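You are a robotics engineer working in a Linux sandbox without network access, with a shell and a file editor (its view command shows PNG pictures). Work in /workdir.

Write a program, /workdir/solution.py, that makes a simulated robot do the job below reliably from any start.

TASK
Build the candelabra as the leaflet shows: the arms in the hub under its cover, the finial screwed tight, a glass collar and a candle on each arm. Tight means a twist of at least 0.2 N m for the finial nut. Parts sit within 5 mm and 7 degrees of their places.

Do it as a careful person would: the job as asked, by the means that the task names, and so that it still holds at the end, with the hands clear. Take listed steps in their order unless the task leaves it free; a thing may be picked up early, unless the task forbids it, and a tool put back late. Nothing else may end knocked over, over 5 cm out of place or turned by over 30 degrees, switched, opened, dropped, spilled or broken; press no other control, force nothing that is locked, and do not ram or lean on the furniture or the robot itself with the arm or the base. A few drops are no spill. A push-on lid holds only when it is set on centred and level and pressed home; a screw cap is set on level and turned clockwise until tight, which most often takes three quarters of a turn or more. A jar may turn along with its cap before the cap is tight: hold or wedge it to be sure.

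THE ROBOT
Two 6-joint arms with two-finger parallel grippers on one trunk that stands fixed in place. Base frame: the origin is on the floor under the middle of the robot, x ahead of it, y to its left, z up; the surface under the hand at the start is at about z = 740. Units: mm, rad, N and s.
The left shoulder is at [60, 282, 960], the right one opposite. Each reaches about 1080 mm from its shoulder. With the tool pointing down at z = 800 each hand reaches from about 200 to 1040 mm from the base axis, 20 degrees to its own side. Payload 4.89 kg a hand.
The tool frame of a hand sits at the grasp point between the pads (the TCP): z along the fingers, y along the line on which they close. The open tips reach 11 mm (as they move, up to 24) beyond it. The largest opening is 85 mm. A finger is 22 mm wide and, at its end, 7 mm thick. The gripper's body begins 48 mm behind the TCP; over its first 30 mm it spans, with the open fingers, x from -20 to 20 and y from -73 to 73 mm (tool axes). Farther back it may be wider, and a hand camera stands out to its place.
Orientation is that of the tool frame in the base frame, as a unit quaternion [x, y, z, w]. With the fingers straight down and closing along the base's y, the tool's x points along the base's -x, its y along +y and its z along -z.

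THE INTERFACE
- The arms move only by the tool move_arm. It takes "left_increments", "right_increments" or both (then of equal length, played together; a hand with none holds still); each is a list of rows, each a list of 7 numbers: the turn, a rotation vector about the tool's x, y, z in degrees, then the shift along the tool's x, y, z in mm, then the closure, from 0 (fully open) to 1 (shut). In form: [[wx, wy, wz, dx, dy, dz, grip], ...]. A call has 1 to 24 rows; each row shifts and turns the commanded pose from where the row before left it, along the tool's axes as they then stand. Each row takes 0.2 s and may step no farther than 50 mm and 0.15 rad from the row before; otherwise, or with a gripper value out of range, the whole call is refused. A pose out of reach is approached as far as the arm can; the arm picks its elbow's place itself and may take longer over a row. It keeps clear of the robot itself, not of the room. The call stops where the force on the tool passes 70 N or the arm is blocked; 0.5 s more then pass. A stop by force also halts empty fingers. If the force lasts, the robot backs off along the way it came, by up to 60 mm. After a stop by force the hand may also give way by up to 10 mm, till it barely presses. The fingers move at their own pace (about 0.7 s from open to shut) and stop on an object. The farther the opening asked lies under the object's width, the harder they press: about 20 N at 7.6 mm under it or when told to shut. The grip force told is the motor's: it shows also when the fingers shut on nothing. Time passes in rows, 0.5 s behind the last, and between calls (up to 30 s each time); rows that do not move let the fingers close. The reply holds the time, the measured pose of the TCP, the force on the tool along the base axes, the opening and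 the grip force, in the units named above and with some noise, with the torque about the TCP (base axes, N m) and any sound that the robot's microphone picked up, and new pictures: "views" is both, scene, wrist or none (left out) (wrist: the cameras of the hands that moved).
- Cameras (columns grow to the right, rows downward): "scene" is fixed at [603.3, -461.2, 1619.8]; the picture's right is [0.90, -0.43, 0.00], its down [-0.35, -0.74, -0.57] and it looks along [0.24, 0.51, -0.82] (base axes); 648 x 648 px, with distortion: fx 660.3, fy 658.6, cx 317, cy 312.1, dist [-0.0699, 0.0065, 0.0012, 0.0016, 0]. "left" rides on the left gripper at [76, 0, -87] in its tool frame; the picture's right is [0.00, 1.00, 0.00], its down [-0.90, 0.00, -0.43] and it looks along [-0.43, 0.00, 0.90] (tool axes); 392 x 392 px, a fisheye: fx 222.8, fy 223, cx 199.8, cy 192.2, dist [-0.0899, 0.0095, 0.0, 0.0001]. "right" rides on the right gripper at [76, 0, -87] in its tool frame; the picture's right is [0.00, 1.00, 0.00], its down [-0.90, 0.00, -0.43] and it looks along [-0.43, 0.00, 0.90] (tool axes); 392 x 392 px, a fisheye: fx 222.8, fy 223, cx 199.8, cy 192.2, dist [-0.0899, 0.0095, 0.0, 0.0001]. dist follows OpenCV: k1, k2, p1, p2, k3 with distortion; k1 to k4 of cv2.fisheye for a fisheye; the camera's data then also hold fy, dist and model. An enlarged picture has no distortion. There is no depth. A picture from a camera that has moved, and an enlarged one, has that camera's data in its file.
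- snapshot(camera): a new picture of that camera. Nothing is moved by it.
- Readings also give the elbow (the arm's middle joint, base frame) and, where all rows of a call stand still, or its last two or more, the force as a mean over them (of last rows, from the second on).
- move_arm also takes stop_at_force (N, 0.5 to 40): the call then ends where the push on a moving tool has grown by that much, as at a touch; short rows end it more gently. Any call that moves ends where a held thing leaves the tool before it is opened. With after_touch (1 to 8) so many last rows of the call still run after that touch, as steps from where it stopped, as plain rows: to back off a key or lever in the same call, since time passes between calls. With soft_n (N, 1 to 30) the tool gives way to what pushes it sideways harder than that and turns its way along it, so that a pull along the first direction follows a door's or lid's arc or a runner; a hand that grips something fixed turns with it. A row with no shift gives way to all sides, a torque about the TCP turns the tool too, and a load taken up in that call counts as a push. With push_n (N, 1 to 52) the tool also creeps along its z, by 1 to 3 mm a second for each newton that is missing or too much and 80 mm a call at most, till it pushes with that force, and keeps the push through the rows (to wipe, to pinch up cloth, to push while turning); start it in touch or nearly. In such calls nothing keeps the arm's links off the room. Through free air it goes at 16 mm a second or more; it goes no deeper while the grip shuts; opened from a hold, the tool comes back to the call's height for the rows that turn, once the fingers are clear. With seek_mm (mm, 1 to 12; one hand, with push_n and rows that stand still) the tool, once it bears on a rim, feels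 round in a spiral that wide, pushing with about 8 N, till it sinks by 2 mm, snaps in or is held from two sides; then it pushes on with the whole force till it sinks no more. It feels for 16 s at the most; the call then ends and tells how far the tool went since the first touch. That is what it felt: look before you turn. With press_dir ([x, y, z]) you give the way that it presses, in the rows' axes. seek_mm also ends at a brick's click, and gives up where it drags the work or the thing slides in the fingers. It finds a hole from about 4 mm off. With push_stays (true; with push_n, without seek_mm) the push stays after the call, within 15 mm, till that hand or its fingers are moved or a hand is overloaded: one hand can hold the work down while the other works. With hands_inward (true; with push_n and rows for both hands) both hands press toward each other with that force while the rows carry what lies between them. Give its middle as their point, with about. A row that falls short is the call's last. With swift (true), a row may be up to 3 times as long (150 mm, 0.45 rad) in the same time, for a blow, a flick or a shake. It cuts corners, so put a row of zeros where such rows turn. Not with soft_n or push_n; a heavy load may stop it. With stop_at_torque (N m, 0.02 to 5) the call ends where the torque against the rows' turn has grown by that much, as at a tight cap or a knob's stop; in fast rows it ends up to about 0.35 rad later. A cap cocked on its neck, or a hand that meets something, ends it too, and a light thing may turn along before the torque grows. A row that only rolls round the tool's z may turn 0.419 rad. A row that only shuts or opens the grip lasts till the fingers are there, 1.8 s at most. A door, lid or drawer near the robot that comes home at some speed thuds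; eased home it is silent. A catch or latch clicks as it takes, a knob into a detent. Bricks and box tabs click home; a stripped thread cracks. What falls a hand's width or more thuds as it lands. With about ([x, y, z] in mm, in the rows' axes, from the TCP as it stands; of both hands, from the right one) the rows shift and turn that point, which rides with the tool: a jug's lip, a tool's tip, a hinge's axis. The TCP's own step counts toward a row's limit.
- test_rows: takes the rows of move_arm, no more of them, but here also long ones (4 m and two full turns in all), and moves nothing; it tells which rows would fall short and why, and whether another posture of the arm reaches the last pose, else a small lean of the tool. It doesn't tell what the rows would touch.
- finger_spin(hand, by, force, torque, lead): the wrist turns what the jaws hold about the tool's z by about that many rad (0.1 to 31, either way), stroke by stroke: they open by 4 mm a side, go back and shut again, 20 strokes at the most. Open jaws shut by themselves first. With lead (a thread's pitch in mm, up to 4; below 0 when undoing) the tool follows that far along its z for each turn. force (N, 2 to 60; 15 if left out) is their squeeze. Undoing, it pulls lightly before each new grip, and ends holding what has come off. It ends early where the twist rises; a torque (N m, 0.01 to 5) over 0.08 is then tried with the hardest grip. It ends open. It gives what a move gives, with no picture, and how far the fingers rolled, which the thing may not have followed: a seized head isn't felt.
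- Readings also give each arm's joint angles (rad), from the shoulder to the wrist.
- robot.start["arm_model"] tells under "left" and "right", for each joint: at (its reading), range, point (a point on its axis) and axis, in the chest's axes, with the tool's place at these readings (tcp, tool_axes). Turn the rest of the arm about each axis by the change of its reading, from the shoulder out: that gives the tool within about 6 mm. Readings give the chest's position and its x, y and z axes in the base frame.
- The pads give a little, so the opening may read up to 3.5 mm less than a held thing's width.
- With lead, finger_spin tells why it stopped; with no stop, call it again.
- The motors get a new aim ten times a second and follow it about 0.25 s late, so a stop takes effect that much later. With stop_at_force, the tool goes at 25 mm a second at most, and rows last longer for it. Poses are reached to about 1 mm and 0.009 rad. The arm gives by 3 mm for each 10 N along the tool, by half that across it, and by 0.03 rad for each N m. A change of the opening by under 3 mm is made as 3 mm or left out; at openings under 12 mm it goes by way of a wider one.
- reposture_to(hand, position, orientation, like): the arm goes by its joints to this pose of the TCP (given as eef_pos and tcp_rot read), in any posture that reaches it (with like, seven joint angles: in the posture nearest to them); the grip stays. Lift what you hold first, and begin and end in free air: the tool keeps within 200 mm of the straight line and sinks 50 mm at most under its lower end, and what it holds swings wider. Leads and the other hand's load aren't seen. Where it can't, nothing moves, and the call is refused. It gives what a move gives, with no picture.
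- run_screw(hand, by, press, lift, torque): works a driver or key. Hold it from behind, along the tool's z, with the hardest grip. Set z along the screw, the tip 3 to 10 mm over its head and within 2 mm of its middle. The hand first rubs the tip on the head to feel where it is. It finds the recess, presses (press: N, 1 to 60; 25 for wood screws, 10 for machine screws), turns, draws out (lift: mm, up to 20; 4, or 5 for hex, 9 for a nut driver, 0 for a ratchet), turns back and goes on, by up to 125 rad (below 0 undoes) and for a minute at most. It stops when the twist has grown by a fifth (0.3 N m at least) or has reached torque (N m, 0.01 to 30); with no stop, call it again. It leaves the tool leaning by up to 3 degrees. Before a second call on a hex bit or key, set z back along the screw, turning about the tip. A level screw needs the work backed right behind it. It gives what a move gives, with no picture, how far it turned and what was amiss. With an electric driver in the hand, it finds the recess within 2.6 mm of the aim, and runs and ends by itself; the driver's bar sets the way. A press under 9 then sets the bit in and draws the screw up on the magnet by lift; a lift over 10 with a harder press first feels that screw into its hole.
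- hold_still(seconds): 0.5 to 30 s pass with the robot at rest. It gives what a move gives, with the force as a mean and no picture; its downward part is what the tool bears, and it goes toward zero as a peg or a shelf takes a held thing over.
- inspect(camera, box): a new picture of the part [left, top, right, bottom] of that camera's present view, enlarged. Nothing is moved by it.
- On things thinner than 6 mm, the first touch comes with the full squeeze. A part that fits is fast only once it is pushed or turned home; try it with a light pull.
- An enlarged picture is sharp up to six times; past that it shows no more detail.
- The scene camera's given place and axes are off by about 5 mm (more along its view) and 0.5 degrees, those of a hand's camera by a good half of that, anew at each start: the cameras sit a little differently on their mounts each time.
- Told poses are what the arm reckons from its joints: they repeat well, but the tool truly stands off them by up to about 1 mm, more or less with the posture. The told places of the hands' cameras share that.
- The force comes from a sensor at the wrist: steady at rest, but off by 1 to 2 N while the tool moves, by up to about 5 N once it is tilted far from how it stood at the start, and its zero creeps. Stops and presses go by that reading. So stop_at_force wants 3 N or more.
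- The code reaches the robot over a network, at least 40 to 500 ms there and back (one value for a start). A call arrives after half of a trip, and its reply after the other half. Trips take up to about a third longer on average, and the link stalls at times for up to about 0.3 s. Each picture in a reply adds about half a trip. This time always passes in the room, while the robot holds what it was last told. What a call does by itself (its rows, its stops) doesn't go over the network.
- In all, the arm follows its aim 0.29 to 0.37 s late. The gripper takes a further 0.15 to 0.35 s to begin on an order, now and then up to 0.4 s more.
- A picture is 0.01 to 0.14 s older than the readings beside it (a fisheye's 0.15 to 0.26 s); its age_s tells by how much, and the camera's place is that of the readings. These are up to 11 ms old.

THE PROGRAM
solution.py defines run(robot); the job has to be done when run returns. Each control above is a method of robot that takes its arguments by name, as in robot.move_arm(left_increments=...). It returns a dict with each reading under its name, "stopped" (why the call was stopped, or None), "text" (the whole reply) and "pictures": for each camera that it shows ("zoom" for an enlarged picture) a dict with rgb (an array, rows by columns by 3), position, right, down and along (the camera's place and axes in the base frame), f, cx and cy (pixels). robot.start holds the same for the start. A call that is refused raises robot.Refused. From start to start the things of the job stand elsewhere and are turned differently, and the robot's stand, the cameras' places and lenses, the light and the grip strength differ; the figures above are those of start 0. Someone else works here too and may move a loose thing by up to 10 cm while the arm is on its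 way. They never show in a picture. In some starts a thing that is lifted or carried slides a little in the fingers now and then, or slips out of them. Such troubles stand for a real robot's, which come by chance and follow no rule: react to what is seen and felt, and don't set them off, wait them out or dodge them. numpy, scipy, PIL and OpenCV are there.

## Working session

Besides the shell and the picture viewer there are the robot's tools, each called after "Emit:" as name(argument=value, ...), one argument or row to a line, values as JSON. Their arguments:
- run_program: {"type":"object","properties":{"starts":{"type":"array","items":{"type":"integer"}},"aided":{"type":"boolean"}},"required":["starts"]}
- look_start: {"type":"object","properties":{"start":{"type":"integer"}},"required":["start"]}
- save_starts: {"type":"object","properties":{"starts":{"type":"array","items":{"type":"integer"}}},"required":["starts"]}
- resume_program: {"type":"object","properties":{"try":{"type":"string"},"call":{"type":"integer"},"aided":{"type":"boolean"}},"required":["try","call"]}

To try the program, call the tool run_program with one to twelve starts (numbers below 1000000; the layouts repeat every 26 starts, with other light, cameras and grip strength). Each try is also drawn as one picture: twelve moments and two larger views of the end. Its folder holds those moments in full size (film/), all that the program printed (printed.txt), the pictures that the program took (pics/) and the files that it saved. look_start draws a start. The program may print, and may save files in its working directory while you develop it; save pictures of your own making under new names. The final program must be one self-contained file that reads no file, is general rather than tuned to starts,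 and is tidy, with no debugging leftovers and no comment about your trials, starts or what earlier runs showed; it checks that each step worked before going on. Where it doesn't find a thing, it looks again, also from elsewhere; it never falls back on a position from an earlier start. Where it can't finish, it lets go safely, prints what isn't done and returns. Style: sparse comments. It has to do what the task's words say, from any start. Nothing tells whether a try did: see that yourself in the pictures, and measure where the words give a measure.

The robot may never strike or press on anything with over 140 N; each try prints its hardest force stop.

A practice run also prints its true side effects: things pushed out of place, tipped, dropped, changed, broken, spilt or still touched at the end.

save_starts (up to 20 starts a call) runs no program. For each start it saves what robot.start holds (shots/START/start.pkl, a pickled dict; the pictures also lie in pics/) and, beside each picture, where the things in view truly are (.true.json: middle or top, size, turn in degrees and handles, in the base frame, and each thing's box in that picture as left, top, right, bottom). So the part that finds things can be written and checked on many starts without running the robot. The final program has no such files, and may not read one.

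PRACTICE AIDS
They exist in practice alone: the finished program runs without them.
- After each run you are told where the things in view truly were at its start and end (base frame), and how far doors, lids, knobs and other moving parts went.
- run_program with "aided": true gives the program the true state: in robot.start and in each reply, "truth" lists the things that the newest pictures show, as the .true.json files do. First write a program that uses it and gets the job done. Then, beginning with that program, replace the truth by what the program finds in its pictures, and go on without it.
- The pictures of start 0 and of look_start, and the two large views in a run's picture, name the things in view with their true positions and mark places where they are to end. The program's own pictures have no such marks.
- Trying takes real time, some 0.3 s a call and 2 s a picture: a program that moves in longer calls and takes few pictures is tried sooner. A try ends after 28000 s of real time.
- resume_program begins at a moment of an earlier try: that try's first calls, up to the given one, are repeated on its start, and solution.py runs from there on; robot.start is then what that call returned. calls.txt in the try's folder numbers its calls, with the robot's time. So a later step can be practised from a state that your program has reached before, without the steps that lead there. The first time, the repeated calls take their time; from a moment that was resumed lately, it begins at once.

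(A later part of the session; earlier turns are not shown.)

```bash
cd /workdir && sed -n 1745,2225p solution.py
```

```text
        R = rot(EZ, a[:, 0]) @ rot(EY, -a[:, 1]) @ DOWN @ rot(EZ, a[:, 2]) @ grasp.tool[:3, :3].T
        P = lattice([720, 820], [-80, 40, 160, 280], [880, 960, 1040])
        poses = pose(R[:, None], P - (R @ shape.middle)[:, None]).reshape(-1, 4, 4)
        cost = giver.strain(poses @ grasp.tool) + taker.strain(poses @ second.tool) + poses[:, 2, 3] / 150
        cost += np.tile(norm((P - self.scout.built[0].middle)[:, :2]) < 115, len(R))
        for k in np.argsort(cost)[:min(np.isfinite(cost).sum(), 60)]:
            gives, takes = back(poses[k] @ grasp.tool, [0, 75]), back(poses[k] @ second.tool, [0, 75, 120])
            limbs = giver.body(gives[0], grasp.width)[1:]
            if (least_gaps(apply(poses[k, None], shape.skin), 0, self.things)[0] >= 24
                    and room(giver, gives, 85, self.things).min() >= 24
                    and room(taker, takes, 85, self.things + limbs).min() >= 24):
                return poses[k]
        return None

    def by_both(self, giver, grasp):
        return self.by_hands(giver, grasp, self.by_table)

    def pick(self, T, ways, avoided=(), lean=50):
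        """The handiest grasp on the part at T from which one of the ways leads on: hand, grasp and opening."""
        tools, own = T @ np.array([g.tool for g in self.grasps]), np.array([g.cost for g in self.grasps])
        for tool in avoided:
            own = own + 3 * (angle(tools[:, :3, 1], tool[:3, 1]) + angle(tools[:, :3, 2], tool[:3, 2]) < 40)
        hands = self.scout.hands
        cost = np.array([hand.strain(tools, 0.15) + hand.strain(back(tools, APPROACH[-1])) + own +
                         norm(T[:3, 3] - hand.chain.base) / 250 for hand in hands])
        cost[:, angle(tools[:, :3, 2], -EZ) > lean] = np.inf
        order = np.argsort(cost, None)[:np.isfinite(cost).sum()]
        things = self.things + [Thing(self.thing.shape, T)]

        @functools.lru_cache(None)
        def gap(h, k):
            return room(hands[h], tools[k, None], self.grasps[k].width + 4, self.things)[0]

        for way in ways:
            alone, found = way not in (self.by_hands, self.by_both), []
            for h, k in zip(*np.unravel_index(order, cost.shape)):
                hand, grasp = hands[h], self.grasps[k]
                if found and cost[h, k] > min(found)[0] + 2 * (not alone) or len(found) > 30:
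                    break
                setting = (way != self.aside or gap(h, k) >= self.gap) and way(hand, grasp) if alone else (0, 0, 0)
                if not setting or found and alone and cost[h, k] + setting[2] > min(found)[0]:
                    continue
                way_in = back(tools[k], APPROACH)
                opening = gap(h, k) >= self.gap and widest(
                    grasp.width, lambda w: room(hand, way_in, w, things).min() >= self.gap, (26, 18, 11))
                if opening and room(hand, above(tools[k], [15, 35]), grasp.width, self.things).min() > 0:
                    tight = max(4 - gap(h, k), 0) / 2 + (min(grasp.width + 26, 85) - opening) / 10
                    found.append((cost[h, k] + setting[2] + tight, h, k, opening))
            found.sort()
            if not alone:
                passings = ((option, way(hands[option[1]], self.grasps[option[2]])) for option in found)
                passings = itertools.islice((pair for pair in passings if pair[1]), 6)
                found = [option for option, passing in sorted(passings, key=lambda pair: pair[0][0] + pair[1][2])]
            if found:
                _, h, k, opening = found[0]
                return hands[h], self.grasps[k], opening
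        return None


# ---------------------------------------------------------------- building

ORDER = ['foot', 'bead', 'hub'] + ['arm'] * 3 + ['cover', 'finial'] + ['collar'] * 3 + ['candle'] * 3
STACK = dict(zip(('bead', 'hub', 'cover', 'finial'), np.cumsum([SEAT, BEAD_HEIGHT, HUB_HEIGHT, COVER_HEIGHT])))
THREAD, PITCH, TIGHT, ENOUGH = 8.0, 1.25, 0.32, 0.25
LEAD = PITCH / 2 / np.pi
SAG = 2.0
DEMANDS = ((1.5, 50), (0, 50), (0, 68), (-1.3, 68))


class Mover(Scout):
    """Takes parts up, passes them on and sets them down."""

    @property
    def carrier(self):
        return next((hand for hand in self.hands if hand.load), None)

    def withdraw(self, hand):
        """Draws the hand out from among the things: upward with a load, else along its fingers."""
        if not hand.load and hand.closure > 0.99:
            self.grip(hand, hand.opening + 12)
        things = self.obstacles(hand)
        path = (above if hand.load else back)(hand.T, np.arange(0, 160, 5.0))
        path = path[:max(1, np.argmax(np.r_[hand.chain.inverse(path)[1] < 0, True]))]
        clear = np.argmax(np.r_[self.clearance(hand, path, things)[:-1] > 16, True])
        if clear:
            self.feel(hand, path[clear], 22, 5)

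    def close_on(self, hand, thing, grasp):
        tool = thing.T @ grasp.tool
        self.glide(hand, back(tool, 22))
        if self.feel(hand, tool, 6, 3) and norm(hand.T[:3, 3] - tool[:3, 3]) > 2:
            raise Trouble(f'the fingers met something on the way to the {thing.name}')
        self.grip(hand, 0)
        if not -5 < hand.opening - grasp.width < 3:
            raise Trouble(f'the fingers did not close well on the {thing.name}')
        hand.load, hand.grasp = thing, grasp._replace(tool=inv(thing.T) @ hand.T, kind='held')

    def take(self, thing, hand, grasp, opening):
        self.tried, self.ghosts = self.tried + [thing.T @ grasp.tool], []
        self.park(hand.other)
        self.grip(hand, opening)
        self.travel(hand, back(thing.T @ grasp.tool, APPROACH[-1]))
        self.rest()
        view = self.picture(hand, thing.middle, 2 * thing.shape.reach + 40).behind(thing.near(self.others(thing), 40))
        T = fit(thing.shape, thing.T, [view], FINE, leash(thing.shape, thing.T, (1.5, 1.5, 0.4), 1.0))
        if support(thing.shape, T, [view], 0.45) < 0.6 * SURE[thing.name]:
            raise Trouble(f'the {thing.name} is not where it was')
        thing.T, self.attitude = T, T[:3, :3]
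        self.close_on(hand, thing, grasp)
        self.withdraw(hand)
        if self.clearance(hand, hand.T[None], self.obstacles(hand))[0] < 3:
            raise Trouble(f'the {thing.name} does not come free')
        return hand

    def let_go(self, hand, opening):
        hand.load = None
        self.grip(hand, opening)
        self.glide(hand, back(hand.T, APPROACH[-1]))

    def put_down(self, hand, goal, opening):
        self.travel(hand, above(goal @ hand.grasp.tool, 25))
        if not self.feel(hand, above(goal @ hand.grasp.tool, 4), 4, 4):
            self.feel(hand, above(goal @ hand.grasp.tool, -5), 3, 0.8)
        hand.load.T = moved(goal, (hand.load.T[:3, 3] - goal[:3, 3]) * [1, 1, 0])
        self.let_go(hand, opening)

    def lay_aside(self, hand):
        """Puts the held part on a free place of the table, if it can in the way that it lay before."""
        planner = Planner(self, hand.load, None, 0.0)
        ways = itertools.product((10, 30), (self.attitude, *rot(EX, [0, 90, -90]), hand.load.T[:3, :3]))
        settings = (setting for drop, R in ways for setting in planner.asides(hand, hand.grasp, R, drop))
        for goal, opening, _ in itertools.islice(settings, 9):
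            with contextlib.suppress(NoWay):
                return self.put_down(hand, goal, opening)

    def hand_over(self, giver, meeting, grasp):
        taker, thing = giver.other, giver.load
        self.travel(giver, meeting @ giver.grasp.tool)
        self.grip(taker, grasp.width + PASSING)
        self.travel(taker, back(thing.T @ grasp.tool, APPROACH[-1]))
        self.rest()
        views = [self.load_view(hand, thing) for hand in (giver, taker)]
        self.measure_load(giver, views)
        self.regrasp(giver, nudged(thing.shape, thing.T, views[1]))
        way_in = back(thing.T @ grasp.tool, APPROACH)
        if self.clearance(taker, way_in, giver.body(giver.T, giver.grasp.width)).min() < -1:
            raise Trouble(f'the {thing.name} has slid in the fingers')
        self.close_on(taker, thing, grasp)
        self.let_go(giver, giver.grasp.width + PASSING)
        self.park(giver)
        return taker

    def clear_off(self):
        """Sets down what is held, and takes the hands away."""
        for hand in self.hands:
            with contextlib.suppress(Trouble):
                if hand.load:
                    self.lay_aside(hand)
            with contextlib.suppress(Trouble):
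                if hand.load:
                    self.feel(hand, moved(hand.T, self.inward(hand.load.middle)), 4, 10)
                    self.feel(hand, above(hand.T, TABLE - hand.load.skin[:, 2].min()), 4, 4)
                    self.let_go(hand, hand.opening + 15)
                self.withdraw(hand)
                self.park(hand)


class Builder(Mover):
    """Goes through the leaflet's steps."""

    def build(self):
        self.persist(self.take_stock, 4)
        self.built.append(next(thing for thing in self.things if thing.name == 'foot'))
        self.persist(self.bring_foot)
        self.assemble()

    def assemble(self):
        for reviews in range(3):
            while self.missing():
                self.persist(self.add_part)
            if reviews < 2:
                self.persist(self.review)
            if not self.missing():
                return

    def made(self, name):
        return [thing for thing in self.built if thing.name == name]

    def missing(self):
        return [name for k, name in enumerate(ORDER) if ORDER[:k].count(name) >= len(self.made(name))]

    def persist(self, step, attempts=10):
        self.tried = []
        for hand in self.hands:
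            hand.stalls = 0
        for attempt in range(attempts):
            try:
                for hand in self.hands if attempt else ():
                    self.withdraw(hand)
                if self.carrier and (attempt % 3 == 2 or self.carrier.grasp.kind == 'loose'):
                    self.lay_aside(self.carrier)
                return step()
            except (Trouble, ValueError) as trouble:
                print(f'Trying again, as {trouble}.')
                last = trouble
        raise last

    def bring_foot(self):
        """Stands the foot where both hands can work around it."""
        foot, hand = self.built[0], self.carrier
        if not hand and (foot.lost or not self.examine(foot)):
            foot = self.built[0] = self.recover(foot)
        P = lattice(np.arange(self.table[0, 0] + 85, 800, 10), np.arange(-200, 400, 10), [TABLE + 4])
        gaps = np.min([thing.distance(P) for thing in self.others(foot)], 0)
        parts = np.min([norm((P - t.middle)[:, :2]) - t.shape.reach for t in self.others(foot) if t.name in ORDER], 0)
        cost = np.max([norm((P - h.chain.base)[:, :2]) for h in self.hands], 0) / 30 + \
            (np.maximum(190 - parts, 0) / 30) ** 2 + np.maximum(80 - gaps, 0)
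        place = Place('foot', Thing(foot.shape, pose(p=P[np.argmin(cost)] - 4 * EZ)), pose(), 0, SPINS)
        if not hand:
            planner = Planner(self, foot, place)
            if not (plan := planner.pick(foot.T, [planner.direct], self.tried)):
                foot.T = pose(p=[*foot.T[:2, 3], TABLE])
                return
            hand = self.take(foot, *plan)
        if not (setting := Planner(self, foot, place, -1).direct(hand, hand.grasp)):
            self.lay_aside(hand)
            raise Trouble('the foot cannot be set down there')
        low_way = line(hand.T, above(setting[0] @ hand.grasp.tool, 25), 5, 0.05)
        if self.clearance(hand, low_way, self.obstacles(hand)).min() > 10:
            self.follow(hand, low_way, stop_at_force=8)
        self.put_down(hand, *setting[:2])
        self.locate_work(hand)

    def places(self, name):
        """The free places for such a part, the farthest from the hand that is likely to bring it first."""
        if name in STACK:
            return [Place(name, self.built[0], pose(p=STACK[name] * EZ), ROD_TOP - STACK[name], SPINS)]
        if name == 'arm':
            sockets = pose(rot(EZ, around(120))) @ pose(p=(SOCKET_RADIUS, 0, HUB_TOP))
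            places = [Place(name, self.made('hub')[0], socket, PEG, pose()[None]) for socket in sockets]
        else:
            height = PAN if name == 'collar' else CUP_FLOOR
            places = [Place(name, arm, pose(p=(CUP, 0, height)), CUP_RIM - height, SPINS) for arm in self.made('arm')]
        places = [place for place in places if all(norm(place.point - t.T[:3, 3]) > 15 for t in self.made(name))]
        return sorted(places, key=lambda place: -norm(place.point - self.hands[1].chain.base))

    def add_part(self):
        name, count = self.missing()[0], len(self.built)
        for _ in range(5):
            if self.carrier and self.carrier.load.name != name:
                self.lay_aside(self.carrier)
            elif hand := self.carrier or self.fetch(name):
                self.deliver(hand)
            if len(self.built) > count:
                if name == 'finial':
                    self.tighten()
                return
        raise Trouble(f'the {name} did not get to its place')

    def loose(self, name):
        things = [thing for thing in self.things if thing.name == name and thing not in self.built]
        return sorted(things, key=lambda thing: (not thing.lost, -round(thing.skin[:, 2].max() / 15), thing.middle[0]))

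    def plan(self, thing, demands):
        for (gap, lean), place in itertools.product(demands, self.places(thing.name)):
            planner = Planner(self, thing, place, gap)
            ways = planner.direct, planner.by_table, planner.by_hands, planner.by_both
            if plan := planner.pick(thing.T, ways, self.tried, lean):
                return plan
        return None

    def fetch(self, name):
        """Takes up such a part and returns the hand; or None, if one was in its place or had to be freed first."""
        for thing in self.loose(name):
            place = min(self.places(name), key=lambda place: norm(place.point - thing.T[:3, 3]))
            if norm((place.point - thing.T[:3, 3])[:2]) < 40 and thing.T[2, 3] > place.point[2] - 10:
                self.locate_work(self.free_hand(place.point))
                if self.examine_on(thing, place) and place.holds(thing):
                    return self.accept(thing, place)
            elif not thing.lost:
                thing.lost = not self.examine(thing)
            if thing.lost:
                thing = self.recover(thing)
            if plan := self.plan(thing, DEMANDS):
                return self.take(thing, *plan)
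        if not any(self.make_way(thing) for thing in self.loose(name)):
            raise Trouble(f'no {name} can be grasped')
        return None

    def make_way(self, thing):
        """Lays aside a loose part that keeps the hands from the thing, or else the thing. Tells whether it could."""
        near = [other for other in thing.near(self.others(*self.built), 110) if other.name in ORDER]
        blocker = thing
        for other in sorted(near, key=lambda other: other.distance(thing.skin).min()):
            other.lost = True
            if self.plan(thing, DEMANDS[1:2]):
                blocker = other
                break
        for other in near:
            other.lost = False
        if blocker is not thing and not self.examine(blocker):
            return bool(self.recover(blocker))
        for part, (gap, lean) in itertools.product((blocker, thing), DEMANDS[2:]):
            planner = Planner(self, part, None, gap)
            if plan := planner.pick(part.T, [planner.aside], self.tried, lean):
                self.lay_aside(self.take(part, *plan))
                return True
        return False

    def deliver(self, hand):
        thing = hand.load
        for _ in range(3):
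            planners = [Planner(self, thing, place, gap) for place in self.places(thing.name) for gap in (1.5, 0, -1.3)]
            for planner in planners:
                if setting := planner.direct(hand, hand.grasp):
                    return self.set_on(hand, planner.place, *setting[:2])
            for planner in planners:
                if setting := planner.by_table(hand, hand.grasp):
                    return self.put_down(hand, *setting[:2])
                if passing := planner.by_hands(hand, hand.grasp) or planner.by_both(hand, hand.grasp):
                    break
            else:
                break
            hand = self.hand_over(hand, *passing[:2])
        self.lay_aside(hand)
        raise Trouble(f'the {thing.name} cannot be brought to its place in this grasp')

    def set_on(self, hand, place, goal, opening):
        thing, spin, self.ghosts = hand.load, inv(place.seat.T) @ goal, place.ghosts(hand.load.shape)
        self.travel(hand, place.lifted(spin, place.depth + HOVER) @ hand.grasp.tool)
        if not (plain := self.line_up(hand, place)):
            self.line_up_helped(hand, place, spin)
        for attempt in range(3):
            self.glide(hand, place.lifted(spin, place.depth + 6) @ hand.grasp.tool, 15)
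            if attempt or not plain or thing.name in LONG:
                self.line_up_helped(hand, place, spin)
                self.glide(hand, place.lifted(spin, place.depth + 4) @ hand.grasp.tool)
            if self.lower(hand, place, spin):
                break
            self.feel(hand, above(hand.T, place.depth + 4 - place.height(thing)), 10, 4)
        else:
            raise Trouble(f'the {thing.name} does not go on')
        thing.T = place.lifted(spin, THREAD * (thing.name == 'finial')) @ pose(rot(EY, SAG * (thing.name == 'arm')))
        self.let_go(hand, opening)
        self.confirm(hand, thing)
        self.accept(thing, place)
        self.park(hand.other)

    def accept(self, thing, place):
        thing.seat, self.ghosts = place.seat, []
        self.built.append(thing)

    def anchors(self, hand, place):
        """The built parts by which the place is measured, and the things that hide them."""
        anchors = [place.seat] + [part for part in self.built[-1:] if place.name in STACK and part.name in STACK]
        return anchors, [hand.load] + [part for part in self.built if part not in anchors]

    def line_up(self, hand, place):
        """Measures the held part and its seat with the hand's own camera, and tells whether both are plain to it."""
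        anchors, screens = self.anchors(hand, place)
        self.rest()
        if not self.check_load(hand, self.load_view(hand, hand.load)):
            return False
        view = self.picture(hand, place.point + (place.depth - 10) * EZ, 130)
        return self.track(anchors, [view.behind(screens)], place.name not in LONG)

    def line_up_helped(self, hand, place, spin):
        """Measures the held part against its seat, with the other hand's camera looking on from the side."""
        thing, helper, (anchors, screens) = hand.load, hand.other, self.anchors(hand, place)
        entry, gap = place.point + place.depth * EZ, max(place.height(thing) - place.depth, 0)
        seated, near = place.lifted(spin, np.array([0, place.depth + 6]))
        hiding = hand.body(near @ hand.grasp.tool, hand.opening) + [Thing(thing.shape, near)] + self.built
        swept = [limb for T in back(seated @ hand.grasp.tool, APPROACH[::5]) for limb in hand.body(T, 85)]
        eye = apply(near @ hand.grasp.tool, hand.mount[:3, 3])
        if not self.aim(helper, entry + 3 * EZ, 25, [eye], hiding, (50, 62, 72), avoid=swept):
            return
        views = [self.picture(helper, entry + (5 + 0.7 * gap) * EZ, 110 + 1.5 * gap), self.picture(hand, entry, 150)]
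        for _ in range(2):
            if not self.track(anchors, [view.behind(screens) for view in views]):
                self.locate_work(helper)
                raise Trouble(f'the {place.seat.name} was not where it had been')
            views = [self.aligned(view, anchors, screens) for view in views]
        if gap > 20:
            views[1] = self.load_view(hand, thing)
        self.measure_load(hand, [view.behind(self.built) for view in views])
        tools = place.lifted(spin, np.linspace(0, place.depth + gap, 7)) @ hand.grasp.tool
        if room(hand, tools, hand.opening, self.others(thing)).min() < -3:
            raise Trouble(f'the {thing.name} has slid in the fingers')

    def lower(self, hand, place, spin):
        """Slides the held part down, feeling for the hole if it meets the rim. Tells whether it reached its seat."""
        thing = hand.load
        home = 2.8 + THREAD * (thing.name == 'finial')
        slow = np.arange(-5, 5, 1.0)
        marks = np.unique(np.r_[-7, -6, slow, np.arange(5, place.depth - 5, 4.0), slow + place.depth])[::-1]
        for force in (4, 8, 8):
            path = place.lifted(spin, marks[marks < place.height(thing)]) @ hand.grasp.tool
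            self.follow(hand, path, stop_at_force=force)
            if place.height(thing) < home:
                return True
            if force > 4 and place.height(thing) > place.depth - 2.5:
                self.call('move_arm', **{hand.name + '_increments': [[0, 0, 0, 0, 0, 0, 1]] * 3}, push_n=8, seek_mm=4,
                          press_dir=(-EZ @ hand.T[:3, :3]).tolist())
                if place.height(thing) > place.depth - 2.5:
                    break
                hand.grasp = hand.grasp._replace(tool=inv(place.lifted(spin, place.height(thing))) @ hand.T)
                if place.height(thing) < home:
                    return True
        return False

    def confirm(self, hand, thing):
        """Checks that the part, just let go, is where it should be."""
        self.rest()
        view = self.picture(hand, thing.middle, 2 * thing.shape.reach + 50).behind(thing.near(self.built, 100))
        ties = [tie_point(np.zeros(3), axis, thing.T[:3, 3], 0.8) for axis in np.eye(3)]
        ties += leash(thing.shape, thing.T, 20, 2)
        for T in fit(thing.shape, thing.T, [view], (3,) + FINE, ties), nudged(thing.shape, thing.T, view):
            score, off = support(thing.shape, T, [view], 0.45), T[:3, 3] - thing.T[:3, 3]
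            if score > SEATED[thing.name] and norm(off) < 2.5:
                break
        else:
            raise Trouble(f'the {thing.name} does not seem to sit in its place')
        if thing.name == 'arm':
            thing.T = turned(thing.T, turn_between(thing.T, T) * EZ, thing.T[:3, 3])

    def tighten(self):
        """Spins the finial down its thread until the wrist feels the torque. Till then it doesn't count as built."""
        finial, place = self.built.pop(), self.places('finial')[0]
        planner, grasp = Planner(self, finial, place, 0.3), grasps(finial.shape)[0]
        hands = [hand for hand in self.hands if planner.direct(hand, grasp)]
        if not hands:
            raise Trouble('the finial is out of reach')
        hand = min(hands, key=lambda hand: norm(hand.T[:3, 3] - finial.middle))
        goal, opening, _ = planner.direct(hand, grasp)
        spin, height = inv(place.seat.T) @ goal, np.clip(place.height(finial), 0, THREAD)
        self.park(hand.other)
        self.grip(hand, opening)
        self.travel(hand, back(place.lifted(spin, height) @ grasp.tool, APPROACH[-1]))
        self.rest()
        view = self.picture(hand, finial.middle, 110).behind(self.made('arm') + self.made('hub'))
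        if not self.track([place.seat, *self.made('cover'), finial], [view]):
            raise Trouble('the finial is not where it was')
        self.glide(hand, back(place.lifted(spin, height) @ grasp.tool, 25))
        for _ in range(6):
            finial.T = place.lifted(spin, max(height, 0))
            self.feel(hand, pose(hand.T[:3, :3], (finial.T @ grasp.tool)[:3, 3]), 6, 3)
            reply = self.call('finger_spin', hand=hand.name, by=float(np.clip(height / LEAD + 6, 4, 31)), force=25,
                              torque=TIGHT if height > -1 else ENOUGH, lead=PITCH)
            height -= LEAD * abs(reply['fingers rolled'])
            if 'torque' in (reply['stopped'] or ''):
                break
        else:
            raise Trouble('the finial does not get tight')
        if height > 3:
            self.call('finger_spin', hand=hand.name, by=float((height - THREAD) / LEAD - 3), force=60, lead=-PITCH)
            self.let_go(hand, opening)
            raise Trouble('the finial jammed high on its thread')
        finial.T = place.lifted(spin, 0)
        self.let_go(hand, opening)
        self.confirm(hand, finial)
        self.accept(finial, place)
        self.locate_work(hand)

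    def review(self):
        """Looks the finished candelabra over, and takes the parts that don't seem to be on it off the list."""
        views = self.look_around(self.free_hand(self.built[0].middle), self.made('finial')[0].middle, 300, 2)
        for thing in self.made('candle') + self.made('collar'):
            seen = [view.behind([part for part in self.built if part is not thing]) for view in views]
            T = fit(thing.shape, thing.T, seen, FINE, leash(thing.shape, thing.T, 1.5, 1))
            if support(thing.shape, T, seen) < 0.15 or norm(T[:3, 3] - thing.T[:3, 3]) > 4.5:
                self.built.remove(thing)


def run(robot):
    builder = Builder(robot)
    try:
        builder.build()
        print('The candelabra is built.')
    except Exception as trouble:
        print(f'Stopped, as {trouble}. Not done: {", ".join(builder.missing()) or "the last look"}.')
    builder.clear_off()
```

Emit:
run_program(
  starts=[1036,1037,1038,1039,1040,1041,1042,1043,1044,1045,1046,1047],
)

```text
start 1036: the program ran to its end; ended at 1156 s after 512 calls; force stops 0; side effects: none; picture: runs/040_start1036/film.png
truly, at the start (base frame, mm): candelabra foot middle [881.0, -5.0, 821.0], turned -12.0 degrees; glass bead middle [905.0, 284.0, 771.0], turned 172.0 degrees; hub cover middle [753.0, -164.0, 759.0], turned 99.0 degrees; arm hub middle [965.0, 335.0, 761.0], turned -168.0 degrees; candelabra arm middle [840.0, 235.0, 758.0], turned 71.0 degrees; glass collar middle [965.0, -206.0, 750.0], turned -148.0 degrees; short candle middle [878.0, -204.0, 795.0], turned -95.0 degrees; candelabra arm middle [777.0, 387.0, 784.0], turned -79.0 degrees; glass collar middle [786.0, -270.0, 758.0], turned -95.0 degrees; short candle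 middle [871.0, -278.0, 795.0], turned -95.0 degrees; candelabra arm middle [843.0, 437.0, 775.0], turned -61.0 degrees; glass collar middle [778.0, -355.0, 758.0], turned -95.0 degrees; short candle middle [864.0, -353.0, 795.0], turned -95.0 degrees; finial nut middle [651.0, -361.0, 761.0], turned 143.0 degrees; parts board middle [787.0, 337.0, 754.0], turned -79.0 degrees; parts board middle [786.0, -270.0, 752.0], turned -95.0 degrees
truly, at the end (base frame, mm): candelabra foot middle [687.0, 39.0, 821.0], turned 4.0 degrees; glass bead middle [687.0, 39.0, 803.0], turned 157.0 degrees; hub cover middle [686.0, 39.0, 878.0], turned 114.0 degrees; arm hub middle [687.0, 39.0, 847.0], turned 150.0 degrees; candelabra arm middle [654.0, -18.0, 861.0], turned -121.0 degrees; glass collar middle [636.0, -46.0, 874.0], turned -162.0 degrees; short candle middle [636.0, -48.0, 917.0], turned -81.0 degrees; candelabra arm middle [753.0, 39.0, 861.0], turned 0.0 degrees; glass collar middle [637.0, 126.0, 874.0], turned -65.0 degrees; short candle middle [636.0, 127.0, 917.0], turned -60.0 degrees; candelabra arm middle [654.0, 97.0, 861.0], turned 120.0 degrees; glass collar middle [787.0, 39.0, 874.0], turned -79.0 degrees; short candle middle [788.0, 39.0, 917.0], turned -75.0 degrees; finial nut middle [687.0, 39.0, 910.0], turned -86.0 degrees; parts board middle [787.0, 337.0, 754.0], turned -79.0 degrees
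The candelabra is built.

start 1037: the program ran to its end; ended at 1226 s after 571 calls; force stops 0; side effects: none; picture: runs/040_start1037/film.png
truly, at the start (base frame, mm): candelabra foot middle [834.0, 114.0, 821.0], turned 125.0 degrees; glass bead middle [957.0, 521.0, 763.0], turned 24.0 degrees; hub cover middle [707.0, -289.0, 756.0], turned -32.0 degrees; arm hub middle [932.0, 285.0, 767.0], turned 140.0 degrees; candelabra arm middle [771.0, 333.0, 761.0], turned 29.0 degrees; glass collar middle [704.0, -112.0, 758.0], turned 75.0 degrees; short candle middle [895.0, -80.0, 795.0], turned -90.0 degrees; candelabra arm middle [796.0, 426.0, 761.0], turned 41.0 degrees; glass collar middle [810.0, -155.0, 758.0], turned -90.0 degrees; short candle middle [895.0, -155.0, 795.0], turned -90.0 degrees; candelabra arm middle [890.0, 466.0, 784.0], turned -90.0 degrees; glass collar middle [823.0, -259.0, 758.0], turned 116.0 degrees; short candle middle [895.0, -230.0, 795.0], turned -90.0 degrees; finial nut middle [960.0, -156.0, 753.0], turned 132.0 degrees; parts board middle [810.0, 415.0, 754.0], turned -90.0 degrees; parts board middle [810.0, -155.0, 752.0], turned -90.0 degrees
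truly, at the end (base frame, mm): candelabra foot middle [745.0, 120.0, 821.0], turned 110.0 degrees; glass bead middle [746.0, 120.0, 803.0], turned -22.0 degrees; hub cover middle [745.0, 120.0, 878.0], turned 118.0 degrees; arm hub middle [746.0, 120.0, 847.0], turned 151.0 degrees; candelabra arm middle [711.0, 177.0, 861.0], turned 122.0 degrees; glass collar middle [846.0, 122.0, 874.0], turned 92.0 degrees; short candle middle [693.0, 206.0, 917.0], turned -60.0 degrees; candelabra arm middle [714.0, 62.0, 861.0], turned -119.0 degrees; glass collar middle [693.0, 205.0, 874.0], turned -103.0 degrees; short candle middle [847.0, 122.0, 917.0], turned -134.0 degrees; candelabra arm middle [812.0, 122.0, 861.0], turned 1.0 degrees; glass collar middle [697.0, 33.0, 874.0], turned 133.0 degrees; short candle middle [697.0, 31.0, 917.0], turned -76.0 degrees; finial nut middle [745.0, 120.0, 910.0], turned -28.0 degrees; parts board middle [810.0, 415.0, 754.0], turned -90.0 degrees
Trying again, as the foot was not where it had been.
The candelabra is built.

start 1038: the program ran to its end; ended at 1373 s after 552 calls; force stops 0; side effects: none; picture: runs/040_start1038/film.png
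truly, at the start (base frame, mm): candelabra foot middle [852.0, 206.0, 821.0], turned 94.0 degrees; glass bead middle [659.0, 453.0, 763.0], turned -163.0 degrees; hub cover middle [674.0, -175.0, 758.0], turned 142.0 degrees; arm hub middle [803.0, 398.0, 769.0], turned -1.0 degrees; candelabra arm middle [715.0, 595.0, 777.0], turned -147.0 degrees; glass collar middle [723.0, -8.0, 758.0], turned -54.0 degrees; short candle middle [898.0, -36.0, 795.0], turned -93.0 degrees; candelabra arm middle [817.0, 536.0, 784.0], turned -84.0 degrees; glass collar middle [809.0, -106.0, 758.0], turned -93.0 degrees; short candle middle [894.0, -110.0, 795.0], turned -93.0 degrees; candelabra arm middle [942.0, 542.0, 756.0], turned -20.0 degrees; glass collar middle [804.0, -190.0, 758.0], turned -93.0 degrees; short candle middle [889.0, -185.0, 795.0], turned -93.0 degrees; finial nut middle [939.0, -243.0, 753.0], turned -76.0 degrees; parts board middle [809.0, -106.0, 752.0], turned -93.0 degrees
truly, at the end (base frame, mm): candelabra foot middle [686.0, 199.0, 821.0], turned 94.0 degrees; glass bead middle [686.0, 199.0, 803.0], turned 166.0 degrees; hub cover middle [686.0, 200.0, 878.0], turned 83.0 degrees; arm hub middle [686.0, 200.0, 847.0], turned 27.0 degrees; candelabra arm middle [656.0, 259.0, 861.0], turned 117.0 degrees; glass collar middle [786.0, 194.0, 874.0], turned -42.0 degrees; short candle middle [631.0, 115.0, 917.0], turned -74.0 degrees; candelabra arm middle [752.0, 196.0, 861.0], turned -3.0 degrees; glass collar middle [632.0, 115.0, 874.0], turned -70.0 degrees; short candle middle [640.0, 290.0, 917.0], turned -15.0 degrees; candelabra arm middle [650.0, 144.0, 861.0], turned -123.0 degrees; glass collar middle [641.0, 288.0, 874.0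], turned -22.0 degrees; short candle middle [786.0, 193.0, 917.0], turned -140.0 degrees; finial nut middle [686.0, 199.0, 910.0], turned -178.0 degrees; parts board middle [822.0, 484.0, 754.0], turned -84.0 degrees
Trying again, as the arm does not seem to sit in its place.
The candelabra is built.

start 1039: the program ran to its end; ended at 1364 s after 584 calls; force stops 0; side effects: none; picture: runs/040_start1039/film.png
truly, at the start (base frame, mm): candelabra foot middle [868.0, -3.0, 821.0], turned -106.0 degrees; glass bead middle [761.0, 247.0, 771.0], turned -153.0 degrees; hub cover middle [709.0, -256.0, 759.0], turned -98.0 degrees; arm hub middle [913.0, 219.0, 768.0], turned 140.0 degrees; candelabra arm middle [689.0, 385.0, 756.0], turned 103.0 degrees; glass collar middle [963.0, -216.0, 755.0], turned -13.0 degrees; short candle middle [910.0, -206.0, 795.0], turned -93.0 degrees; candelabra arm middle [826.0, 397.0, 784.0], turned -105.0 degrees; glass collar middle [792.0, -273.0, 758.0], turned -20.0 degrees; short candle middle [906.0, -281.0, 795.0], turned -93.0 degrees; candelabra arm middle [942.0, 343.0, 762.0], turned 85.0 degrees; glass collar middle [817.0, -361.0, 758.0], turned -93.0 degrees; short candle middle [902.0, -355.0, 795.0], turned -93.0 degrees; finial nut middle [697.0, -384.0, 761.0], turned -46.0 degrees; parts board middle [821.0, -276.0, 752.0], turned -93.0 degrees; parts board middle [812.0, 347.0, 754.0], turned -105.0 degrees
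truly, at the end (base frame, mm): candelabra foot middle [686.0, -1.0, 821.0], turned -107.0 degrees; glass bead middle [686.0, 0.0, 803.0], turned -168.0 degrees; hub cover middle [687.0, 0.0, 878.0], turned -82.0 degrees; arm hub middle [687.0, -1.0, 847.0], turned 150.0 degrees; candelabra arm middle [654.0, 56.0, 861.0], turned 120.0 degrees; glass collar middle [637.0, -87.0, 874.0], turned -58.0 degrees; short candle middle [637.0, -88.0, 917.0], turned -90.0 degrees; candelabra arm middle [753.0, -1.0, 861.0], turned 0.0 degrees; glass collar middle [787.0, -1.0, 874.0], turned 25.0 degrees; short candle middle [636.0, 86.0, 917.0], turned -59.0 degrees; candelabra arm middle [654.0, -58.0, 861.0], turned -120.0 degrees; glass collar middle [636.0, 86.0, 874.0], turned -62.0 degrees; short candle middle [788.0, -1.0, 917.0], turned -79.0 degrees; finial nut middle [686.0, -1.0, 910.0], turned 150.0 degrees; parts board middle [812.0, 347.0, 754.0], turned -105.0 degrees
The candelabra is built.

start 1040: the program ran to its end; ended at 1369 s after 533 calls; force stops 0; side effects: none; picture: runs/040_start1040/film.png
truly, at the start (base frame, mm): candelabra foot middle [866.0, 149.0, 821.0], turned -130.0 degrees; glass bead middle [736.0, 297.0, 771.0], turned -71.0 degrees; hub cover middle [657.0, -151.0, 756.0], turned 37.0 degrees; arm hub middle [893.0, 303.0, 769.0], turned -147.0 degrees; candelabra arm middle [628.0, 431.0, 756.0], turned 120.0 degrees; glass collar middle [769.0, -82.0, 758.0], turned 180.0 degrees; short candle middle [873.0, -89.0, 795.0], turned -80.0 degrees; candelabra arm middle [786.0, 451.0, 784.0], turned -91.0 degrees; glass collar middle [823.0, -183.0, 758.0], turned -94.0 degrees; short candle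 middle [886.0, -163.0, 795.0], turned -80.0 degrees; candelabra arm middle [940.0, 435.0, 755.0], turned -75.0 degrees; glass collar middle [818.0, -261.0, 758.0], turned -80.0 degrees; short candle middle [900.0, -237.0, 795.0], turned -80.0 degrees; finial nut middle [727.0, -262.0, 761.0], turned 56.0 degrees; parts board middle [785.0, 399.0, 754.0], turned -91.0 degrees; parts board middle [803.0, -178.0, 752.0], turned -80.0 degrees
truly, at the end (base frame, mm): candelabra foot middle [686.0, 101.0, 821.0], turned -130.0 degrees; glass bead middle [687.0, 101.0, 803.0], turned -87.0 degrees; hub cover middle [686.0, 101.0, 878.0], turned 126.0 degrees; arm hub middle [687.0, 101.0, 847.0], turned 154.0 degrees; candelabra arm middle [650.0, 156.0, 861.0], turned 124.0 degrees; glass collar middle [786.0, 109.0, 874.0], turned -162.0 degrees; short candle middle [787.0, 109.0, 917.0], turned -108.0 degrees; candelabra arm middle [753.0, 106.0, 861.0], turned 4.0 degrees; glass collar middle [642.0, 12.0, 874.0], turned -76.0 degrees; short candle middle [630.0, 184.0, 917.0], turned -45.0 degrees; candelabra arm middle [657.0, 42.0, 861.0], turned -117.0 degrees; glass collar middle [630.0, 184.0, 874.0], turned -45.0 degrees; short candle middle [641.0, 11.0, 917.0], turned -65.0 degrees; finial nut middle [686.0, 101.0, 910.0], turned -163.0 degrees; parts board middle [785.0, 399.0, 754.0], turned -91.0 degrees
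The candelabra is built.

start 1041: the program ran to its end; ended at 1246 s after 526 calls; force stops 0; side effects: none; picture: runs/040_start1041/film.png
truly, at the start (base frame, mm): candelabra foot middle [886.0, 91.0, 821.0], turned 177.0 degrees; glass bead middle [653.0, 580.0, 763.0], turned -90.0 degrees; hub cover middle [732.0, -266.0, 759.0], turned 47.0 degrees; arm hub middle [650.0, 285.0, 765.0], turned -71.0 degrees; candelabra arm middle [669.0, 447.0, 756.0], turned -126.0 degrees; glass collar middle [964.0, -273.0, 750.0], turned -117.0 degrees; short candle middle [895.0, -80.0, 795.0], turned -90.0 degrees; candelabra arm middle [796.0, 454.0, 784.0], turned -90.0 degrees; glass collar middle [819.0, -139.0, 758.0], turned 47.0 degrees; short candle middle [895.0, -155.0, 795.0], turned -90.0 degrees; candelabra arm middle [913.0, 307.0, 777.0], turned 84.0 degrees; glass collar middle [810.0, -240.0, 758.0], turned -90.0 degrees; short candle middle [895.0, -230.0, 795.0], turned -90.0 degrees; finial nut middle [832.0, -64.0, 761.0], turned -126.0 degrees; parts board middle [810.0, -155.0, 752.0], turned -90.0 degrees
truly, at the end (base frame, mm): candelabra foot middle [684.0, 72.0, 821.0], turned 160.0 degrees; glass bead middle [684.0, 72.0, 803.0], turned -121.0 degrees; hub cover middle [684.0, 72.0, 878.0], turned 77.0 degrees; arm hub middle [684.0, 72.0, 847.0], turned -89.0 degrees; candelabra arm middle [651.0, 15.0, 861.0], turned -120.0 degrees; glass collar middle [634.0, -15.0, 874.0], turned -101.0 degrees; short candle middle [632.0, 158.0, 917.0], turned -59.0 degrees; candelabra arm middle [750.0, 72.0, 861.0], turned 1.0 degrees; glass collar middle [632.0, 157.0, 874.0], turned 74.0 degrees; short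 candle middle [785.0, 73.0, 917.0], turned -103.0 degrees; candelabra arm middle [650.0, 128.0, 861.0], turned 121.0 degrees; glass collar middle [784.0, 73.0, 874.0], turned -58.0 degrees; short candle middle [634.0, -16.0, 917.0], turned -75.0 degrees; finial nut middle [684.0, 72.0, 910.0], turned -74.0 degrees; parts board middle [795.0, 403.0, 754.0], turned -90.0 degrees
The candelabra is built.

start 1042: the program ran to its end; ended at 1438 s after 632 calls; force stops 0; side effects: none; picture: runs/040_start1042/film.png
truly, at the start (base frame, mm): candelabra foot middle [873.0, 99.0, 821.0], turned -35.0 degrees; glass bead middle [642.0, 343.0, 764.0], turned 89.0 degrees; hub cover middle [697.0, -198.0, 759.0], turned -61.0 degrees; arm hub middle [838.0, 306.0, 769.0], turned 140.0 degrees; candelabra arm middle [728.0, 539.0, 756.0], turned 139.0 degrees; glass collar middle [782.0, -58.0, 758.0], turned -8.0 degrees; short candle middle [905.0, -105.0, 795.0], turned -94.0 degrees; candelabra arm middle [795.0, 435.0, 761.0], turned 65.0 degrees; glass collar middle [816.0, -174.0, 758.0], turned -94.0 degrees; short candle middle [901.0, -179.0, 795.0], turned -94.0 degrees; candelabra arm middle [939.0, 481.0, 777.0], turned -179.0 degrees; glass collar middle [788.0, -253.0, 758.0], turned -78.0 degrees; short candle middle [896.0, -254.0, 795.0], turned -94.0 degrees; finial nut middle [698.0, -273.0, 761.0], turned 127.0 degrees; parts board middle [819.0, 413.0, 754.0], turned -87.0 degrees; parts board middle [816.0, -174.0, 752.0], turned -94.0 degrees
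truly, at the end (base frame, mm): candelabra foot middle [686.0, 129.0, 821.0], turned -20.0 degrees; glass bead middle [686.0, 129.0, 803.0], turned 176.0 degrees; hub cover middle [686.0, 129.0, 878.0], turned -32.0 degrees; arm hub middle [686.0, 129.0, 847.0], turned 151.0 degrees; candelabra arm middle [651.0, 185.0, 861.0], turned 122.0 degrees; glass collar middle [787.0, 131.0, 874.0], turned 8.0 degrees; short candle middle [637.0, 40.0, 917.0], turned -88.0 degrees; candelabra arm middle [654.0, 71.0, 861.0], turned -119.0 degrees; glass collar middle [638.0, 42.0, 874.0], turned -80.0 degrees; short candle middle [633.0, 214.0, 917.0], turned -70.0 degrees; candelabra arm middle [752.0, 130.0, 861.0], turned 1.0 degrees; glass collar middle [634.0, 213.0, 874.0], turned -32.0 degrees; short candle middle [787.0, 131.0, 917.0], turned -69.0 degrees; finial nut middle [686.0, 129.0, 910.0], turned 47.0 degrees; parts board middle [819.0, 413.0, 754.0], turned -87.0 degrees
Trying again, as the fingers did not close well on the finial.
The candelabra is built.

start 1043: the program ran to its end; ended at 1420 s after 563 calls; force stops 0; side effects: none; picture: runs/040_start1043/film.png
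truly, at the start (base frame, mm): candelabra foot middle [881.0, 223.0, 821.0], turned -162.0 degrees; glass bead middle [654.0, 409.0, 764.0], turned -73.0 degrees; hub cover middle [702.0, -6.0, 759.0], turned -130.0 degrees; arm hub middle [852.0, 380.0, 766.0], turned 29.0 degrees; candelabra arm middle [688.0, 624.0, 756.0], turned -138.0 degrees; glass collar middle [713.0, -176.0, 758.0], turned -8.0 degrees; short candle middle [892.0, 7.0, 795.0], turned -94.0 degrees; candelabra arm middle [828.0, 552.0, 783.0], turned 47.0 degrees; glass collar middle [827.0, -57.0, 758.0], turned -23.0 degrees; short candle middle [887.0, -68.0, 795.0], turned -94.0 degrees; candelabra arm middle [891.0, 505.0, 761.0], turned -38.0 degrees; glass collar middle [797.0, -147.0, 758.0], turned -94.0 degrees; short candle middle [882.0, -143.0, 795.0], turned -94.0 degrees; finial nut middle [848.0, 48.0, 761.0], turned 28.0 degrees; parts board middle [828.0, 517.0, 754.0], turned -99.0 degrees; parts board middle [802.0, -63.0, 752.0], turned -94.0 degrees
truly, at the end (base frame, mm): candelabra foot middle [685.0, 200.0, 821.0], turned -177.0 degrees; glass bead middle [685.0, 200.0, 803.0], turned -31.0 degrees; hub cover middle [685.0, 200.0, 878.0], turned -115.0 degrees; arm hub middle [685.0, 199.0, 847.0], turned 30.0 degrees; candelabra arm middle [651.0, 256.0, 861.0], turned 121.0 degrees; glass collar middle [785.0, 199.0, 874.0], turned 22.0 degrees; short candle middle [634.0, 112.0, 917.0], turned -89.0 degrees; candelabra arm middle [751.0, 199.0, 861.0], turned 0.0 degrees; glass collar middle [635.0, 113.0, 874.0], turned -8.0 degrees; short candle middle [633.0, 286.0, 917.0], turned -44.0 degrees; candelabra arm middle [652.0, 142.0, 861.0], turned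 -120.0 degrees; glass collar middle [634.0, 285.0, 874.0], turned 27.0 degrees; short candle middle [786.0, 199.0, 917.0], turned -134.0 degrees; finial nut middle [685.0, 200.0, 910.0], turned -136.0 degrees; parts board middle [828.0, 517.0, 754.0], turned -99.0 degrees
The candelabra is built.

start 1044: the program ran to its end; ended at 1366 s after 606 calls; force stops 0; side effects: none; picture: runs/040_start1044/film.png
truly, at the start (base frame, mm): candelabra foot middle [832.0, 142.0, 821.0], turned -40.0 degrees; glass bead middle [721.0, 303.0, 771.0], turned 17.0 degrees; hub cover middle [678.0, -96.0, 759.0], turned 124.0 degrees; arm hub middle [918.0, 343.0, 769.0], turned -43.0 degrees; candelabra arm middle [684.0, 540.0, 762.0], turned -103.0 degrees; glass collar middle [785.0, -26.0, 758.0], turned 20.0 degrees; short candle middle [877.0, -62.0, 795.0], turned -84.0 degrees; candelabra arm middle [857.0, 442.0, 769.0], turned -113.0 degrees; glass collar middle [810.0, -158.0, 758.0], turned 0.0 degrees; short candle middle [884.0, -136.0, 795.0], turned -84.0 degrees; candelabra arm middle [979.0, 459.0, 753.0], turned 122.0 degrees; glass collar middle [786.0, -255.0, 758.0], turned -158.0 degrees; short candle middle [891.0, -211.0, 795.0], turned -84.0 degrees; finial nut middle [957.0, -271.0, 753.0], turned 58.0 degrees; parts board middle [801.0, 402.0, 754.0], turned -89.0 degrees; parts board middle [799.0, -145.0, 752.0], turned -84.0 degrees
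truly, at the end (base frame, mm): candelabra foot middle [686.0, 129.0, 821.0], turned -40.0 degrees; glass bead middle [686.0, 130.0, 803.0], turned 4.0 degrees; hub cover middle [686.0, 129.0, 878.0], turned 139.0 degrees; arm hub middle [686.0, 129.0, 847.0], turned -89.0 degrees; candelabra arm middle [752.0, 131.0, 861.0], turned 1.0 degrees; glass collar middle [786.0, 131.0, 874.0], turned 36.0 degrees; short candle middle [787.0, 132.0, 917.0], turned -74.0 degrees; candelabra arm middle [651.0, 185.0, 861.0], turned 122.0 degrees; glass collar middle [639.0, 42.0, 874.0], turned 17.0 degrees; short candle middle [633.0, 214.0, 917.0], turned -30.0 degrees; candelabra arm middle [655.0, 71.0, 861.0], turned -118.0 degrees; glass collar middle [633.0, 213.0, 874.0], turned -146.0 degrees; short candle middle [638.0, 41.0, 917.0], turned -55.0 degrees; finial nut middle [686.0, 129.0, 910.0], turned -142.0 degrees; parts board middle [801.0, 402.0, 754.0], turned -89.0 degrees
Trying again, as the bead slipped out of the fingers.
The candelabra is built.

start 1045: the program ran to its end; ended at 1634 s after 588 calls; force stops 0; side effects: none; picture: runs/040_start1045/film.png
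truly, at the start (base frame, mm): candelabra foot middle [848.0, -100.0, 821.0], turned 140.0 degrees; glass bead middle [665.0, 108.0, 763.0], turned -25.0 degrees; hub cover middle [656.0, -390.0, 755.0], turned -40.0 degrees; arm hub middle [660.0, 322.0, 761.0], turned 180.0 degrees; candelabra arm middle [1001.0, 269.0, 753.0], turned -120.0 degrees; glass collar middle [808.0, -246.0, 758.0], turned -172.0 degrees; short candle middle [891.0, -271.0, 795.0], turned -92.0 degrees; candelabra arm middle [810.0, 301.0, 770.0], turned -128.0 degrees; glass collar middle [804.0, -343.0, 758.0], turned -92.0 degrees; short candle middle [889.0, -346.0, 795.0], turned -92.0 degrees; candelabra arm middle [793.0, 196.0, 761.0], turned -100.0 degrees; glass collar middle [781.0, -436.0, 758.0], turned 30.0 degrees; short candle middle [886.0, -421.0, 795.0], turned -92.0 degrees; finial nut middle [956.0, -245.0, 753.0], turned -113.0 degrees; parts board middle [827.0, 226.0, 754.0], turned -91.0 degrees
truly, at the end (base frame, mm): candelabra foot middle [689.0, -94.0, 821.0], turned 159.0 degrees; glass bead middle [689.0, -93.0, 803.0], turned -43.0 degrees; hub cover middle [689.0, -94.0, 878.0], turned -9.0 degrees; arm hub middle [688.0, -94.0, 847.0], turned 152.0 degrees; candelabra arm middle [657.0, -153.0, 861.0], turned -118.0 degrees; glass collar middle [641.0, -183.0, 874.0], turned -171.0 degrees; short candle middle [641.0, -184.0, 917.0], turned -89.0 degrees; candelabra arm middle [653.0, -39.0, 861.0], turned 123.0 degrees; glass collar middle [634.0, -11.0, 874.0], turned -59.0 degrees; short candle middle [633.0, -9.0, 917.0], turned -57.0 degrees; candelabra arm middle [754.0, -92.0, 861.0], turned 2.0 degrees; glass collar middle [788.0,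 -90.0, 874.0], turned 63.0 degrees; short candle middle [790.0, -90.0, 917.0], turned -75.0 degrees; finial nut middle [689.0, -94.0, 910.0], turned 11.0 degrees; parts board middle [804.0, -343.0, 752.0], turned -92.0 degrees
Trying again, as the finial has slid in the fingers.
Trying again, as the finial cannot be brought to its place in this grasp.
Trying again, as there is no clear way for the right arm.
The candelabra is built.

start 1046: the program ran to its end; ended at 1193 s after 514 calls; force stops 0; side effects: none; picture: runs/040_start1046/film.png
truly, at the start (base frame, mm): candelabra foot middle [856.0, 233.0, 821.0], turned 44.0 degrees; glass bead middle [719.0, 413.0, 771.0], turned 25.0 degrees; hub cover middle [742.0, 10.0, 759.0], turned -91.0 degrees; arm hub middle [821.0, 441.0, 769.0], turned -146.0 degrees; candelabra arm middle [703.0, 546.0, 777.0], turned -51.0 degrees; glass collar middle [684.0, -88.0, 755.0], turned 166.0 degrees; short candle middle [907.0, 22.0, 795.0], turned -91.0 degrees; candelabra arm middle [808.0, 569.0, 784.0], turned -93.0 degrees; glass collar middle [820.0, -52.0, 758.0], turned -91.0 degrees; short candle middle [905.0, -53.0, 795.0], turned -91.0 degrees; candelabra arm middle [932.0, 658.0, 772.0], turned -83.0 degrees; glass collar middle [781.0, -143.0, 758.0], turned -3.0 degrees; short candle middle [904.0, -128.0, 795.0], turned -91.0 degrees; finial nut middle [658.0, 0.0, 753.0], turned -121.0 degrees; parts board middle [820.0, -52.0, 752.0], turned -91.0 degrees
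truly, at the end (base frame, mm): candelabra foot middle [685.0, 210.0, 821.0], turned 59.0 degrees; glass bead middle [685.0, 209.0, 803.0], turned 13.0 degrees; hub cover middle [685.0, 210.0, 878.0], turned -77.0 degrees; arm hub middle [685.0, 210.0, 847.0], turned 149.0 degrees; candelabra arm middle [751.0, 209.0, 861.0], turned -1.0 degrees; glass collar middle [785.0, 209.0, 874.0], turned -148.0 degrees; short candle middle [633.0, 123.0, 917.0], turned -121.0 degrees; candelabra arm middle [652.0, 266.0, 861.0], turned 120.0 degrees; glass collar middle [634.0, 124.0, 874.0], turned -76.0 degrees; short candle middle [634.0, 296.0, 917.0], turned -47.0 degrees; candelabra arm middle [651.0, 153.0, 861.0], turned -121.0 degrees; glass collar middle [635.0, 295.0, 874.0], turned 58.0 degrees; short candle middle [786.0, 208.0, 917.0], turned -137.0 degrees; finial nut middle [685.0, 210.0, 910.0], turned -72.0 degrees; parts board middle [805.0, 518.0, 754.0], turned -93.0 degrees
The candelabra is built.

start 1047: the program ran to its end; ended at 1134 s after 508 calls; force stops 0; side effects: none; picture: runs/040_start1047/film.png
truly, at the start (base frame, mm): candelabra foot middle [861.0, 119.0, 821.0], turned 76.0 degrees; glass bead middle [752.0, 287.0, 771.0], turned -98.0 degrees; hub cover middle [678.0, -85.0, 759.0], turned 114.0 degrees; arm hub middle [841.0, 321.0, 769.0], turned -146.0 degrees; candelabra arm middle [689.0, 492.0, 777.0], turned -27.0 degrees; glass collar middle [694.0, -234.0, 758.0], turned 85.0 degrees; short candle middle [877.0, -71.0, 795.0], turned -89.0 degrees; candelabra arm middle [809.0, 453.0, 784.0], turned -90.0 degrees; glass collar middle [787.0, -138.0, 758.0], turned -168.0 degrees; short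 candle middle [879.0, -146.0, 795.0], turned -89.0 degrees; candelabra arm middle [914.0, 469.0, 777.0], turned -153.0 degrees; glass collar middle [787.0, -256.0, 758.0], turned -175.0 degrees; short candle middle [880.0, -221.0, 795.0], turned -89.0 degrees; finial nut middle [955.0, -88.0, 753.0], turned 164.0 degrees; parts board middle [809.0, 401.0, 754.0], turned -90.0 degrees; parts board middle [794.0, -148.0, 752.0], turned -89.0 degrees
truly, at the end (base frame, mm): candelabra foot middle [686.0, 108.0, 821.0], turned 91.0 degrees; glass bead middle [686.0, 108.0, 803.0], turned -113.0 degrees; hub cover middle [686.0, 108.0, 878.0], turned 129.0 degrees; arm hub middle [686.0, 109.0, 847.0], turned 147.0 degrees; candelabra arm middle [752.0, 105.0, 861.0], turned -3.0 degrees; glass collar middle [785.0, 103.0, 874.0], turned 142.0 degrees; short candle middle [787.0, 103.0, 917.0], turned -78.0 degrees; candelabra arm middle [656.0, 167.0, 861.0], turned 117.0 degrees; glass collar middle [640.0, 197.0, 874.0], turned -127.0 degrees; short candle middle [639.0, 198.0, 917.0], turned -80.0 degrees; candelabra arm middle [649.0, 54.0, 861.0], turned -124.0 degrees; glass collar middle [631.0, 26.0, 874.0], turned -149.0 degrees; short candle middle [630.0, 24.0, 917.0], turned -70.0 degrees; finial nut middle [686.0, 108.0, 910.0], turned -90.0 degrees; parts board middle [809.0, 401.0, 754.0], turned -90.0 degrees
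The candelabra is built.
```

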